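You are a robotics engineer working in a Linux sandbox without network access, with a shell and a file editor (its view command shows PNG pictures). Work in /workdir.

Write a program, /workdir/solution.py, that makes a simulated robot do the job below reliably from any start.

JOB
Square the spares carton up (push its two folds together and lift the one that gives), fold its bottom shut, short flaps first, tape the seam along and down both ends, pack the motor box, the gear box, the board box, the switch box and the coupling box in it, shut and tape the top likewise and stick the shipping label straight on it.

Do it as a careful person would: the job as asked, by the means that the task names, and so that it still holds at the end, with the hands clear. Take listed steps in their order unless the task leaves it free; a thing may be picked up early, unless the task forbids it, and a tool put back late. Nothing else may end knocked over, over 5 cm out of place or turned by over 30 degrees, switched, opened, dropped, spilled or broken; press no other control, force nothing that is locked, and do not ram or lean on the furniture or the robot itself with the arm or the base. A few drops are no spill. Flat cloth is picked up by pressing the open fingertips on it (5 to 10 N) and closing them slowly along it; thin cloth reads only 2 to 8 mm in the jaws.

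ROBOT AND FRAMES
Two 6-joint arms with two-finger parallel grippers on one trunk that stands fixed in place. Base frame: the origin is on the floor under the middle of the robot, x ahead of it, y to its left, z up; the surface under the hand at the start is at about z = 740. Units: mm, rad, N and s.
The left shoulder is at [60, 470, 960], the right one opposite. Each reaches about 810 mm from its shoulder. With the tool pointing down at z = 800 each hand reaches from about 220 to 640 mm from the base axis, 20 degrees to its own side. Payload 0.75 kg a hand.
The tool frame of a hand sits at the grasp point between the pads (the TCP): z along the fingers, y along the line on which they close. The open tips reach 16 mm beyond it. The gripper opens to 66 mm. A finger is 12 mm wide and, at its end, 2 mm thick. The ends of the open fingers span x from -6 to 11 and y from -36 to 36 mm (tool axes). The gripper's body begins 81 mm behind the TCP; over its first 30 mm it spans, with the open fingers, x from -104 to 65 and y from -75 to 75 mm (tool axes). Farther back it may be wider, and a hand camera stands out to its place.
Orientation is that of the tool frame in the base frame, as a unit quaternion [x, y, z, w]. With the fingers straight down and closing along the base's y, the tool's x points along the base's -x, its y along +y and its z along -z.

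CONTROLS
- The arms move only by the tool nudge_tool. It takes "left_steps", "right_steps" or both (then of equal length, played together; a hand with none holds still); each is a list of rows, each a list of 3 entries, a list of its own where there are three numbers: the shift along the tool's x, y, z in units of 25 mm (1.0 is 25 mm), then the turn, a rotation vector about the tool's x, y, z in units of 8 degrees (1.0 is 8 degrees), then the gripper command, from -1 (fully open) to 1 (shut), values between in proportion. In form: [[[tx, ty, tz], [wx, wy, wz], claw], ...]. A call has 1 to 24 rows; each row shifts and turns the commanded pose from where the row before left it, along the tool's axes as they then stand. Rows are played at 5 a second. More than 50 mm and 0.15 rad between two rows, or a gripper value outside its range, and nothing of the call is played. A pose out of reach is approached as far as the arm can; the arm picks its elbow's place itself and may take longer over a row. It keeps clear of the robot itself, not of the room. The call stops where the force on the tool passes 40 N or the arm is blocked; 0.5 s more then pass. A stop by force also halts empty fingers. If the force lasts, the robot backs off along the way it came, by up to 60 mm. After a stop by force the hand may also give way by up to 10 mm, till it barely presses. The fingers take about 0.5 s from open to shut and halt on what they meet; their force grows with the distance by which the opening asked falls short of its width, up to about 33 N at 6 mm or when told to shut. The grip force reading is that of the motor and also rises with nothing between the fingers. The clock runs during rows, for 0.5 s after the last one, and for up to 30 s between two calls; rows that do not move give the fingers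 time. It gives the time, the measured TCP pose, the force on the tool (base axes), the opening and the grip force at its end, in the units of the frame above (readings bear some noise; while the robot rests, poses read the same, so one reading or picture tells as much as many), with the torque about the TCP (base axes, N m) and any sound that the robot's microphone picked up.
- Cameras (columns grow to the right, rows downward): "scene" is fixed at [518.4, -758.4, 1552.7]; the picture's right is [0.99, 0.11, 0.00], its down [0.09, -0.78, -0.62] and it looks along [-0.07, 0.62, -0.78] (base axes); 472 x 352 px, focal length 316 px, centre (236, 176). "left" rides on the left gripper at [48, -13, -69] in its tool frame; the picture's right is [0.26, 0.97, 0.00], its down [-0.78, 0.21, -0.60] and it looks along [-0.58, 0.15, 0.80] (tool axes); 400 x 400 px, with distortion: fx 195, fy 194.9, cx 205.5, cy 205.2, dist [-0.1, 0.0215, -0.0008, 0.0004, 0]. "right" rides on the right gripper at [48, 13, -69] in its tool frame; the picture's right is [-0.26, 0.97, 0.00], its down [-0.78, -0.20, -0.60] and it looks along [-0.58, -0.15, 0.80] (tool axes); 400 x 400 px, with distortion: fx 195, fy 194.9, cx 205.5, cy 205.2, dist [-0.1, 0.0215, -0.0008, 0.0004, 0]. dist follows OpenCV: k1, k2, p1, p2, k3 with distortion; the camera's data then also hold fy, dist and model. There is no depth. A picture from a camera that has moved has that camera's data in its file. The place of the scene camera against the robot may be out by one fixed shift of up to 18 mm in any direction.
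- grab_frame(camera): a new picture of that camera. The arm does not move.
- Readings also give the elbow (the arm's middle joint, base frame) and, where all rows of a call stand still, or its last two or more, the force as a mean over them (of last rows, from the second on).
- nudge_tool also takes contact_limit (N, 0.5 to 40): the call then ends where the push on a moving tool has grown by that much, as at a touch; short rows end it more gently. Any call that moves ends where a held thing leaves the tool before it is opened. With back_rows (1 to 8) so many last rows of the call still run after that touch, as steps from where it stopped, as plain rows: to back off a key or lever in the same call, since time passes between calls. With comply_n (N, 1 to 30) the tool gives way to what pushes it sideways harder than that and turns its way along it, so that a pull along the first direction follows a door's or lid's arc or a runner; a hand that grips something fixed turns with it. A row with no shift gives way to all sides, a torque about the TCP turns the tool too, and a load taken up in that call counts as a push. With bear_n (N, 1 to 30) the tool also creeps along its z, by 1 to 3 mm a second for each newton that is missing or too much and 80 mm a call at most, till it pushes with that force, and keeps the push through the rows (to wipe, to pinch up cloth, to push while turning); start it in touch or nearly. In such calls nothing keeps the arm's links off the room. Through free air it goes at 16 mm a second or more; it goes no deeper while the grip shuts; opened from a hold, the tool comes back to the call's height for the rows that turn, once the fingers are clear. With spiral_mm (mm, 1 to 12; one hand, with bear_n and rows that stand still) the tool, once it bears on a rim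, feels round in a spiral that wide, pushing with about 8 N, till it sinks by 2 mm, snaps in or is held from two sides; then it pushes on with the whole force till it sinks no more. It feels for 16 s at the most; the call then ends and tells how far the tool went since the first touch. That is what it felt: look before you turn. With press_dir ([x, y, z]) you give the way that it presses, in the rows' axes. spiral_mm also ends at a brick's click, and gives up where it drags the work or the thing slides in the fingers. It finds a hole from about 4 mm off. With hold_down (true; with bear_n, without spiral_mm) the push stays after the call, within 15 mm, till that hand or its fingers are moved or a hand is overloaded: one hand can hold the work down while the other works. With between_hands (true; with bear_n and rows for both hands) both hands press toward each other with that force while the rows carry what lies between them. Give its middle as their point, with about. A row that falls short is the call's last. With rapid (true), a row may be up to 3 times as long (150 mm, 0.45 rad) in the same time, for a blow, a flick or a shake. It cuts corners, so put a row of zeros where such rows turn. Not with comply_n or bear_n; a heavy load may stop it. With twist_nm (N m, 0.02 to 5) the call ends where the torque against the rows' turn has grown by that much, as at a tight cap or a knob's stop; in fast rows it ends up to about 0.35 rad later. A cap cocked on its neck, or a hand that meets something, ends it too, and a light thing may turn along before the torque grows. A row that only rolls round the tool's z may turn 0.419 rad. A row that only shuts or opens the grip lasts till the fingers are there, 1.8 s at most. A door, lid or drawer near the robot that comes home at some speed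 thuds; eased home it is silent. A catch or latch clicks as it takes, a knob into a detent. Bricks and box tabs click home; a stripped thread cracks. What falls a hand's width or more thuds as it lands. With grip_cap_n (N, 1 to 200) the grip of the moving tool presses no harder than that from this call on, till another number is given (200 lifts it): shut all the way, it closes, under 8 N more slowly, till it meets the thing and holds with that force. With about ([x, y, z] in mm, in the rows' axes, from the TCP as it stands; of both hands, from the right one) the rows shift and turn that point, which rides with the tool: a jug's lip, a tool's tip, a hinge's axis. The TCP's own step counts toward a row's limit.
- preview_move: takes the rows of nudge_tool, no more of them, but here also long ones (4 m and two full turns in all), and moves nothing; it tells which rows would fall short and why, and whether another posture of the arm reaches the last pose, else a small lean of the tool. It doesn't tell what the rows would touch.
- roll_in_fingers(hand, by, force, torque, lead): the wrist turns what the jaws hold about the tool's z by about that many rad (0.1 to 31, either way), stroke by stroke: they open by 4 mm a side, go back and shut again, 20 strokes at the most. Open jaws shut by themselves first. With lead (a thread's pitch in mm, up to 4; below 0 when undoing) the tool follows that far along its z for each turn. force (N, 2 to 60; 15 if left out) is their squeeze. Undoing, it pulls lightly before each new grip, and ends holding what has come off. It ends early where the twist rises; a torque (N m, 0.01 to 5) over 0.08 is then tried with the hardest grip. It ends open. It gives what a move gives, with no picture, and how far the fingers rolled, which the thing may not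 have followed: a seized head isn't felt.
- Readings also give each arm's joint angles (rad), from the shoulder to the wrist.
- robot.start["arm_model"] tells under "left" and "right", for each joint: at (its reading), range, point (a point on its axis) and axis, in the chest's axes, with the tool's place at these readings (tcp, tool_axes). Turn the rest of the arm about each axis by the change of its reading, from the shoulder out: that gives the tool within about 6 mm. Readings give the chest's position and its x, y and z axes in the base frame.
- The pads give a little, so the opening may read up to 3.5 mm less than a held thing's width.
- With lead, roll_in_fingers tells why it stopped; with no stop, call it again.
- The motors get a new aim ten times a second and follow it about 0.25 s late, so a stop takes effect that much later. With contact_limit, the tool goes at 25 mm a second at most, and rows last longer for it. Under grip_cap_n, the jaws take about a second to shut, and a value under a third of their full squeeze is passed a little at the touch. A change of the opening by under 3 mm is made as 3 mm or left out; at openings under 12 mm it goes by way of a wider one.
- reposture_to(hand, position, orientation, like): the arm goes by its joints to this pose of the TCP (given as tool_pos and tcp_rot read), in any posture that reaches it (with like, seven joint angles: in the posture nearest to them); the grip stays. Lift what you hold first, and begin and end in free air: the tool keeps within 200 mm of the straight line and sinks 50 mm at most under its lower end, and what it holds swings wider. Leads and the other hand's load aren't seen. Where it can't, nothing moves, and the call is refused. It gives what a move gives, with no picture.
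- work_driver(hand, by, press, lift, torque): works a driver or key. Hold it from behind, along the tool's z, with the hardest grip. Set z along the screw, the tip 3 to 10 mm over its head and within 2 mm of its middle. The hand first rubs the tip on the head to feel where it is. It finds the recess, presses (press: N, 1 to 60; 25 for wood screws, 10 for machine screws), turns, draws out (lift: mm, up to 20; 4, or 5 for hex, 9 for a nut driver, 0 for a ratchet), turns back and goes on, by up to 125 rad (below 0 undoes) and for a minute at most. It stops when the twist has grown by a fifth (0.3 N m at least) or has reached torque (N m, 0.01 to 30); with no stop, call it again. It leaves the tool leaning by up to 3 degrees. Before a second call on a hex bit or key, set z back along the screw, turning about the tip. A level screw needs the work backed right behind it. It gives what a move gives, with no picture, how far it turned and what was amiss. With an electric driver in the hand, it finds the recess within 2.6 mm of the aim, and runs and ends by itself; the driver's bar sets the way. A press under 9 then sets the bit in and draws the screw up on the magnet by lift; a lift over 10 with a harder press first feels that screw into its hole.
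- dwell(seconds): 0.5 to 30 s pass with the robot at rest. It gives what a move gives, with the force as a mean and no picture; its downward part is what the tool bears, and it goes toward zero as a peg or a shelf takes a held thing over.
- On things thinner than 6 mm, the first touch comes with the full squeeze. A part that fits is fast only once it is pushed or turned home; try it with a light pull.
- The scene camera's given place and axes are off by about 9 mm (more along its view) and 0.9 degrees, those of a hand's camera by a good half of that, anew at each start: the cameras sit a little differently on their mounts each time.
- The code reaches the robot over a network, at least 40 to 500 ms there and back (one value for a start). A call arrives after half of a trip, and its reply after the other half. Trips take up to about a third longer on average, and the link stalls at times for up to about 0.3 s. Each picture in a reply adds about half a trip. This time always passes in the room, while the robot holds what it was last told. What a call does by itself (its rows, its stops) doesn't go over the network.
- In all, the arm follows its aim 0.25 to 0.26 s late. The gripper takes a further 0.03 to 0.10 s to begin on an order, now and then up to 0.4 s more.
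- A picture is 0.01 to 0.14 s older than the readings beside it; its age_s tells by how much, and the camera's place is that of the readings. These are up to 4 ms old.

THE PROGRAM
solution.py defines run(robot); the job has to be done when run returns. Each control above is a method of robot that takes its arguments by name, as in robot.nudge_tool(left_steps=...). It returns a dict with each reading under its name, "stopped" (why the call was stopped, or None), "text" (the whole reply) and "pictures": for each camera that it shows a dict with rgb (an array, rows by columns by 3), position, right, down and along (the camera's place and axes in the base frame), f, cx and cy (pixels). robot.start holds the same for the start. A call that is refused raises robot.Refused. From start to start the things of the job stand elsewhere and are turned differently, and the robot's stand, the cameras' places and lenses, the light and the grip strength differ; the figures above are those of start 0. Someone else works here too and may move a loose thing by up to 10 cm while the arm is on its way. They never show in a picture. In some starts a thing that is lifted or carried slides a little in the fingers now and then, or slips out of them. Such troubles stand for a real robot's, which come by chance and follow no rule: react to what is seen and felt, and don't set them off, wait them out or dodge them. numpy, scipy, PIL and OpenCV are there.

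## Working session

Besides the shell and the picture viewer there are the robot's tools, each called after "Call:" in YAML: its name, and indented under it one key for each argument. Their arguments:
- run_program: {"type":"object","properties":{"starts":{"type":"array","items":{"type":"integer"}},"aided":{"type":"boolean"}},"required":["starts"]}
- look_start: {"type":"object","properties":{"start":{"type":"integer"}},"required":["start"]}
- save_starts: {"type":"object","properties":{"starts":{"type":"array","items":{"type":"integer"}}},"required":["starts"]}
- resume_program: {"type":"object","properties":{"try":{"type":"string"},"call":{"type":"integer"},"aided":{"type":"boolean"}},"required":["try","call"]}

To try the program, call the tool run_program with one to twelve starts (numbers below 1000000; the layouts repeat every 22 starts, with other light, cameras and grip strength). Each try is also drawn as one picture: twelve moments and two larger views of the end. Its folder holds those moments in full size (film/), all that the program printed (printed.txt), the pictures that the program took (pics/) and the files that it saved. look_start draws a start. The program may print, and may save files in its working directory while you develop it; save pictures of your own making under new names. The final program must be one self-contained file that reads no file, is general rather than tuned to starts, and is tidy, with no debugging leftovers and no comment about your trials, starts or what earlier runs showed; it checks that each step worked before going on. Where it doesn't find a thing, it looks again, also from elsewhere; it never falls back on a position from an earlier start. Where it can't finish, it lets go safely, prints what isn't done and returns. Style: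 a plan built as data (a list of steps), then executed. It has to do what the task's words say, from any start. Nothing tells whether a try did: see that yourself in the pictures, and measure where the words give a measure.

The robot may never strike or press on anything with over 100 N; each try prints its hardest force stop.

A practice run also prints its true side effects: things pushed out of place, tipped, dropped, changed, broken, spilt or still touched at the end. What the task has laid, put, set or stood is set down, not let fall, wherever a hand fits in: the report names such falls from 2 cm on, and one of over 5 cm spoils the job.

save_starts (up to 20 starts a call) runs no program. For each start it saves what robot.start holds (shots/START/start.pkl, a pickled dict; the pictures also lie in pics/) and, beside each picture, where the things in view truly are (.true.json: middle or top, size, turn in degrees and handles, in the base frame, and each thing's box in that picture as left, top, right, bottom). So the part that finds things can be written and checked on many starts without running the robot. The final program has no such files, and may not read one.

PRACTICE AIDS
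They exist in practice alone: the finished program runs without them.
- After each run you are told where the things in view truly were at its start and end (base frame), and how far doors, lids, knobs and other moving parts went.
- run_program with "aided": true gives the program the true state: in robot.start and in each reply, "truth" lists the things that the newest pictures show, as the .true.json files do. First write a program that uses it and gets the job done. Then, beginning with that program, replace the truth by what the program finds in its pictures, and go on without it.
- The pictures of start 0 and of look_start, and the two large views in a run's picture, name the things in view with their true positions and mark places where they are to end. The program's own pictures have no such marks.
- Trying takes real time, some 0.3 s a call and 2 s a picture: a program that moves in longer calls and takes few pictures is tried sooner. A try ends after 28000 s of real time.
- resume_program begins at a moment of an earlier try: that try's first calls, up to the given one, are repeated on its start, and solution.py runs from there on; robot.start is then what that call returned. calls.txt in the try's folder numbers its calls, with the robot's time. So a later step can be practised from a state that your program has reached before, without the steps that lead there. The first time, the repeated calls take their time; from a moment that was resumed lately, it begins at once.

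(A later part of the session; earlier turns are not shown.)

```bash
cd /workdir; cat dev/geo.py; echo ------; cat tools/pnp.py; echo -----; cat tools/cam.py; echo -----; cat tools/kfit3.py; echo ----; cat tools/truth.py tools/m.py
```

```text
def hand_balls(h,g):
    "spheres (x,y,z,r) in tool axes; g: gripper command"
    half=16.5*(1-g);B=[];c=-13 if h=='left' else 13
    for s in(-1,1):
        for z in(13,4,-6,-18,-32,-46,-62):
            f=min(1,(16-z)/64);t=1+10*f;w=(6+22*f if z>-55 else 19)
            for xx in np.linspace(-max(0,w-t),max(0,w-t),3): B.append((xx+1,s*(half+6*f+t),z,t+1))
    B+=[(x,y,-91,15) for x in(-7,7) for y in np.linspace(-63,63,7)]
    B+=[(-8,0,z,28) for z in(-122,-150)]+[(0,0,-180,26),(0,0,-200,28)]
    B+=[(-45,0,-115,20),(-62,0,-110,21),(-82,0,-107,27),(30,c,-84,9),(49,c,-75,14)]
    return np.array(B)
def arm_balls(h,p,M,g):
    B=hand_balls(h,g);P=np.c_[p+B[:,:3]@M.T,B[:,3]]
    _,_,e,w=fk(h,ik(h,p,M)[0])
    return np.r_[P,[[*(w+(e-w)*t),r] for t,r in((.12,36),(.25,38),(.38,30),(.5,26),(.62,26),(.75,30),(.88,36),(1,40))],[[*(e+(SH[h]-e)*t),36] for t in(.2,.4,.6,.8)]]
def gap(A,B): return (np.linalg.norm(A[:,None,:3]-B[None,:,:3],axis=2)-A[:,None,3]-B[None,:,3]).min()
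def boxgap(A,o,K,half):
    q=np.abs((A[:,:3]-o)@K)-half
    return np.linalg.norm(np.maximum(q,0),axis=1)+np.minimum(q.max(1),0)-A[:,3]
def plates(c,d,l,top,N=0,F=0,L=0,R=0):
    "standing carton; top = height of the long creases"
    out={'body':(c+Z*(top-4)/2,np.column_stack([d,l,Z]),V(124,89,(top-4)/2))}
    for n,a,o,e,w,z in(('N',N,d,122,83,top-4),('F',F,-d,122,83,top-4),('L',L,l,87,120,top),('R',R,-l,87,120,top)):
        a=np.radians(a);t=Z*np.cos(a)-o*np.sin(a);s=np.cross(Z,o)
        out[n]=(c+o*e+Z*z+t*43,np.column_stack([t,s,np.cross(t,s)]),V(43,w,2))
    return out
def check(tag,Lp,Rp,pl):
    A={h:arm_balls(h,*s) for h,s in(('left',Lp),('right',Rp)) if s}
    t=f'{str(tag):8s}'+(f' hands {gap(*A.values()):4.0f}' if len(A)==2 else '')
    for h,s in(('left',Lp),('right',Rp)):
        if s:
            q,dd=ik(h,*s[:2]);t+=f' | {h[0]} d{dd:4.0f} q3-5 {np.round(q[3:],1).tolist()} low {(A[h][:,2]-A[h][:,3]).min():.0f} '+' '.join(f'{n}{v:.0f}' for n,b in pl.items() for v in[boxgap(A[h],*b).min()] if v<15)
    print(t)
def gun_balls(p,P,psi):
    G=gunG(P,psi);B=[(141.5,-50.5,z,12) for z in(-14,0,14)]+[(38+40*np.cos(a),7.5+40*np.sin(a),z,15) for a in np.arange(0,6.2,.52) for z in(-12,12)]
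    B+=[(x,-17,0,16) for x in np.linspace(-140,-30,7)]+[(x,y,z,10) for x,y in((128,-22),(110,-35),(110,-10)) for z in(-18,18)]
    B=np.array(B,float);return np.c_[p+(B[:,:3]-ROLLER)@G.T,B[:,3]]
------
import sys;sys.path[:0]=['dev','tools']
import builtins,json,pickle,glob
from xlib import *
from cam import *;from mont import mont
from scipy.optimize import least_squares
from scipy.ndimage import map_coordinates,gaussian_filter1d
print=builtins.print
def segs(c0,yaw,eye):
    u=V(np.cos(yaw),np.sin(yaw),0);v=V(-u[1],u[0],0);P=lambda a,b,z:c0+u*a+v*b+V(0,0,z)
    e=eye-c0;eu,ev=e@u,e@v;S=[]
    for s in(1,-1):
        if ev*s>140:
            S+=[(P(-110,s*137,0),P(110,s*137,0),v*s,0),(P(130,s*133,1.5),P(280,s*133,6.5),v*s,0)]
        else: S+=[(P(-60,s*133,9.3),P(40,s*133,12.7),v*s,0),(P(60,s*137,13.5),P(280,s*137,13.5),v*s,0)]
        if eu<290: S.append((P(287,s*60,13.5),P(287,s*128,13.5),u,0))
        if eu>-120: S.append((P(-117,s*60,7.5),P(-117,s*128,7.5),-u,0))
        else: S.append((P(-117,s*60,0),P(-117,s*128,0),-u,0))
        S.append((P(50,s*58,13),P(50,s*125,13),u,1))
    return S
def moved(c,a):
    R,C=RC(c);R2=R@Rot.from_rotvec(a[3:]).as_matrix().T;d=dict(c);d['right'],d['down'],d['along']=R2;d['position']=C+a[:3];return d
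def fit(c,c0,yaw):
    im=c['rgb'].astype(float);L=im.sum(2);f=(im[...,0]-im[...,2])/(L+30);f=im[...,0]-im[...,2]
    a=np.zeros(6);S=segs(c0,yaw,V(*c['position']))
    P=np.concatenate([np.linspace(s[0],s[1],int(np.linalg.norm(s[1]-s[0])/6)) for s in S]);N=np.concatenate([[s[2]]*int(np.linalg.norm(s[1]-s[0])/6) for s in S]);K=np.concatenate([[s[3]]*int(np.linalg.norm(s[1]-s[0])/6) for s in S]);T=np.cross(N,[0,0,1.])
    for rng in(28,14,7,4,4):
        d=moved(c,a);uv=proj(d,P);t=proj(d,P+T)-uv;n=np.c_[-t[:,1],t[:,0]];n/=np.linalg.norm(n,axis=1,keepdims=True)+1e-9;n*=np.sign(((proj(d,P+N)-uv)*n).sum(1))[:,None]
        s=np.arange(-rng-4,rng+4.01,.25);X=uv[:,None]+s[None,:,None]*n[:,None]-.5
        F=map_coordinates(f,[X[...,1],X[...,0]],order=1,cval=np.nan);B=map_coordinates(L,[X[...,1],X[...,0]],order=1,cval=np.nan)
        g=np.where(K[:,None]==0,-gaussian_filter1d(F,3,order=1),gaussian_filter1d(F,5,order=2)*5);g[:,:16]=0;g[:,-16:]=0;g=np.nan_to_num(g)
        i=g.argmax(1).clip(16,len(s)-17);r=np.arange(len(i))
        ok=(g[r,i]>1)&(F[r,i-16]>25)&np.where(K==0,(F[r,i+16]<-12)&(B[r,i+16]>150),F[r,i+16]>25)
        den=g[r,i-1]-2*g[r,i]+g[r,i+1];Q=uv+n*(s[i]+.25*np.clip((g[r,i-1]-g[r,i+1])/2/np.minimum(den,-1e-9),-.5,.5))[:,None]
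        o=least_squares(lambda a:np.r_[((proj(moved(c,a),P[ok])-Q[ok])*n[ok]).sum(1),a[:3]/30,a[3:]/.2],a,loss='cauchy',f_scale=rng/8,x_scale=[10]*3+[.03]*3);a=o.x
    e=o.fun[:-6];return a,ok.sum(),np.median(np.abs(e)),P[ok],Q[ok],n[ok]
if __name__=='__main__':
    out=[];ims=[];np.set_printoptions(precision=1)
    for f in sorted(glob.glob('runs/011_start*/c??[ab].json')):
        c=load(f);a,n,e,P,Q,N=fit(c,V(490,-125,740),-np.pi/2);h='left' if int(f[-8:-6])<7 else 'right'
        q=canon(h,c['read'][h+'_joint angles']);A=Rz(q[0])
        if 0:print(f[5:-5],h[0],n,f'{e:.2f}','dp',A.T@a[:3],'dr',np.degrees(A.T@a[3:]),'q',q)
        out.append((f,h,{k:v for k,v in c.items() if k!='rgb'},a,P,Q,N))
    pickle.dump(out,open('v/pnp.pkl','wb'))
-----
import json,numpy as np,cv2,pickle
from PIL import Image
def load(path):
    path=path.replace('.png','').replace('.json','')
    d=json.load(open(path+'.json'));d['rgb']=np.array(Image.open(path+'.png').convert('RGB'));return d
def RC(c):
    R=np.array([c['right'],c['down'],c['along']],float);u,_,v=np.linalg.svd(R);return u@v,np.array(c['position'],float)
def proj(c,P):
    R,C=RC(c);X=(np.asarray(P,float)-C)@R.T;x=X[...,0]/X[...,2];y=X[...,1]/X[...,2]
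    if c.get('dist') is not None:
        k1,k2,p1,p2,k3=c['dist'];r2=x*x+y*y;f=1+k1*r2+k2*r2**2+k3*r2**3
        x,y=x*f+2*p1*x*y+p2*(r2+2*x*x),y*f+p1*(r2+2*y*y)+2*p2*x*y
    o=np.stack([x*c['f']+c['cx'],y*c.get('fy',c['f'])+c['cy']],-1);o[X[...,2]<=0]=-1e4
    return o
def ray(c,uv):
    R,C=RC(c);K=np.array([[c['f'],0,c['cx']],[0,c.get('fy',c['f']),c['cy']],[0,0,1.]])
    n=cv2.undistortPointsIter(np.array(uv,float).reshape(-1,1,2),K,np.array(c.get('dist',[0]*5),float),None,None,(3,50,1e-9))[:,0]
    d=np.c_[n,np.ones(len(n))]@R;return C,d/np.linalg.norm(d,axis=1,keepdims=True)
def onz(c,uv,z):
    C,d=ray(c,uv);return C+d*((z-C[2])/d[:,2])[:,None]
def rect(c,o,ex,ey,x0,x1,y0,y1,s=3,grid=10):
    xs=np.arange(x0,x1,1/s);ys=np.arange(y1,y0,-1/s);Xg,Yg=np.meshgrid(xs,ys)
    P=np.array(o)+Xg[...,None]*np.array(ex)+Yg[...,None]*np.array(ey);uv=proj(c,P).astype(np.float32)
    im=cv2.remap(c['rgb'],uv[...,0]-.5,uv[...,1]-.5,cv2.INTER_CUBIC)
    if grid:
        ov=im.copy()
        for x in range(int(np.ceil(x0/grid))*grid,int(x1),grid):
            cv2.line(ov,(int((x-x0)*s),0),(int((x-x0)*s),im.shape[0]),(255,255,255) if x%(5*grid) else (255,255,0),1)
        for y in range(int(np.ceil(y0/grid))*grid,int(y1),grid):
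            cv2.line(ov,(0,int((y1-y)*s)),(im.shape[1],int((y1-y)*s)),(255,255,255) if y%(5*grid) else (255,255,0),1)
        im=cv2.addWeighted(im,.8,ov,.2,0)
        for x in range(int(np.ceil(x0/grid/5))*grid*5,int(x1),grid*5): cv2.putText(im,str(x),(int((x-x0)*s)+2,12),0,.4,(255,255,0),1)
        for y in range(int(np.ceil(y0/grid/5))*grid*5,int(y1),grid*5): cv2.putText(im,str(y),(2,int((y1-y)*s)-2),0,.4,(255,255,0),1)
    return im
-----
import sys;sys.path[:0]=['dev','tools']
from pnp import *
np.set_printoptions(precision=2)
D=[d for d in pickle.load(open('v/pnp2.pkl','rb')) if len(d[4])>70 and d[7]<.3]
G={}
for f,h,c,a,P,Q,N,e,c0 in D:
    q=canon(h,c['read'][h+'_joint angles']);p,M,_,_=fk(h,q)
    e0=lambda a:((proj(moved(c,a),P)-Q)*N).sum(1)
    Jp=np.array([(e0(a+d)-e0(a))/d.max() for d in np.diag([.1]*3+[1e-4]*3)]).T
    cov=np.linalg.inv(Jp.T@Jp/.6**2)+np.diag([.3]*3+[.0007]*3)**2;W=np.linalg.cholesky(np.linalg.inv(cov)).T
    R0,C0=RC(c);R1,C1=RC(moved(c,a));pr=V(*c['read'][h+'_tool_pos']);Mr=Rot.from_quat(c['read'][h+'_tcp_rot']).as_matrix()
    import os;k=int(f[-7:-5]);pf=f[:-7]+'%02d.json'%(k-1);qp=canon(h,json.load(open(pf))['read'][h+'_joint angles']) if k else ik(h,V(300,520 if h=='left' else -520,1020),frame([.3,0,-1],[0,1,0]))[0]
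    G.setdefault((f.split('/')[1][9:],h),[]).append(dict(q=q,dq=np.tanh((q-qp)/.01),W=W,R=R1.T,C=C1,c0=c0,g=grav(h,q),mp=Mr.T@(C0-pr),mR=Mr.T@R0.T,fkerr=np.r_[M.T@(pr-p),np.degrees(rv(M.T@Mr))]))
E_=lambda v:Rot.from_rotvec(v).as_matrix()
def model(h,o,x,mode):
    q=o['q']+x[:6]
    if 'g' in mode: q=q+x[15:21]*o['g']
    if 's' in mode: q=q+x[27:33]*(o['q']-V(0,0,1.5,0,0,0))
    if 'b' in mode: q=q+x[33:39]*np.tanh(o['g']/.03)
    if 'd' in mode: q=q+x[39:45]*o['dq']
    p,M=fk(h,q)[:2];C=p+M@(o['mp']+x[6:9]);R=M@E_(x[9:12])@o['mR']
    if 'B' in mode: B=E_(x[24:27]);C=SH[h]+B@(C-SH[h])+x[21:24];R=B@R
    B=Rz(x[14]);C=o['c0']+B@(C-o['c0'])+V(x[12],x[13],0);R=B@R
    return np.r_[C-o['C'],rv(R@o['R'].T)]
PR=np.r_[.02,.02,.02,.06,.04,.04,[6]*3,[.008]*3,.4,.4,.006,1,.003,.003,.02,.02,.1,[4]*3,[.006]*3,[.01]*6,[.005]*6,[.01]*6]
def solve(key,mode):
    h=key[1];O=G[key]
    o=least_squares(lambda x:np.r_[np.concatenate([o['W']@model(h,o,x*PR,mode) for o in O]),x],np.zeros(len(PR)))
    return o.x*PR,np.array([model(h,k,o.x*PR,mode) for k in O]),2*o.cost/len(O)/6
if __name__=='__main__':
    print('fk err',np.abs(np.array([o['fkerr'] for O in G.values() for o in O])).mean(0))
    for k in list(G)[:0]: print(k,np.mean([o['mp'] for o in G[k]],0),np.std([o['mp'] for o in G[k]],0))
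    for mode in('d','dg','dB','ds','db'):
        S={k:solve(k,mode) for k in G};r=np.vstack([s[1] for s in S.values()])
        print(mode,'cost',np.median([s[2] for s in S.values()]).round(2),'mad',1.48*np.median(np.abs(r),0)*[1,1,1,57,57,57])
        if mode in('d',):
            for k,s in S.items():x=s[0];print('  ',k[0],k[1][0],np.degrees(x[:6]).round(1),x[6:9].round(1),np.degrees(x[9:12]).round(1),x[12:14].round(1),np.degrees(x[14]).round(1),np.degrees(x[39:45]).round(2),round(s[2],1))
----
import json,os,numpy as np
def layout(L):
    T={}
    for i in range(L%22,200,22):
        if not os.path.exists(f'/workdir/shots/{i}'):continue
        for c in ['scene','right','left']:
            for t in json.load(open(f'/workdir/shots/{i}/pics/000_{c}.true.json'))['things']: T[t['name']]=t
    if 'spares carton' not in T:
        t=T['spares carton inside'];a=np.radians(t['yaw']);c=np.array(t['top'][:2])+44*np.array([-np.sin(a),np.cos(a)])
        T['spares carton']=dict(centre=[round(c[0]),round(c[1]),742],yaw=t['yaw'],size=[240,101,4])
    return T
#!/usr/bin/env python3
# usage: m.py out cols scale files...   (append :r to rotate 180, :x0,y0,x1,y1 to crop)
import sys;sys.path.insert(0,'/workdir/tools')
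from mont import *
import os
ims=[]
for f in sys.argv[4:]:
    p=f.split(':');im=np.array(Image.open(p[0]).convert('RGB'))
    for o in p[1:]:
        if o=='r':im=im[::-1,::-1].copy()
        else:
            a,b,c,d=map(int,o.split(','));im=im[b:d,a:c].copy()
    s=float(sys.argv[3])
    if s!=1: im=cv2.resize(im,None,fx=s,fy=s,interpolation=cv2.INTER_CUBIC if s>1 else cv2.INTER_AREA)
    cv2.putText(im,os.path.basename(p[0])[:-4],(3,12),0,0.4,(255,255,0),1)
    ims.append(im)
Image.fromarray(mont(ims,int(sys.argv[2]))).save('/workdir/v/'+sys.argv[1]+'.png')
```

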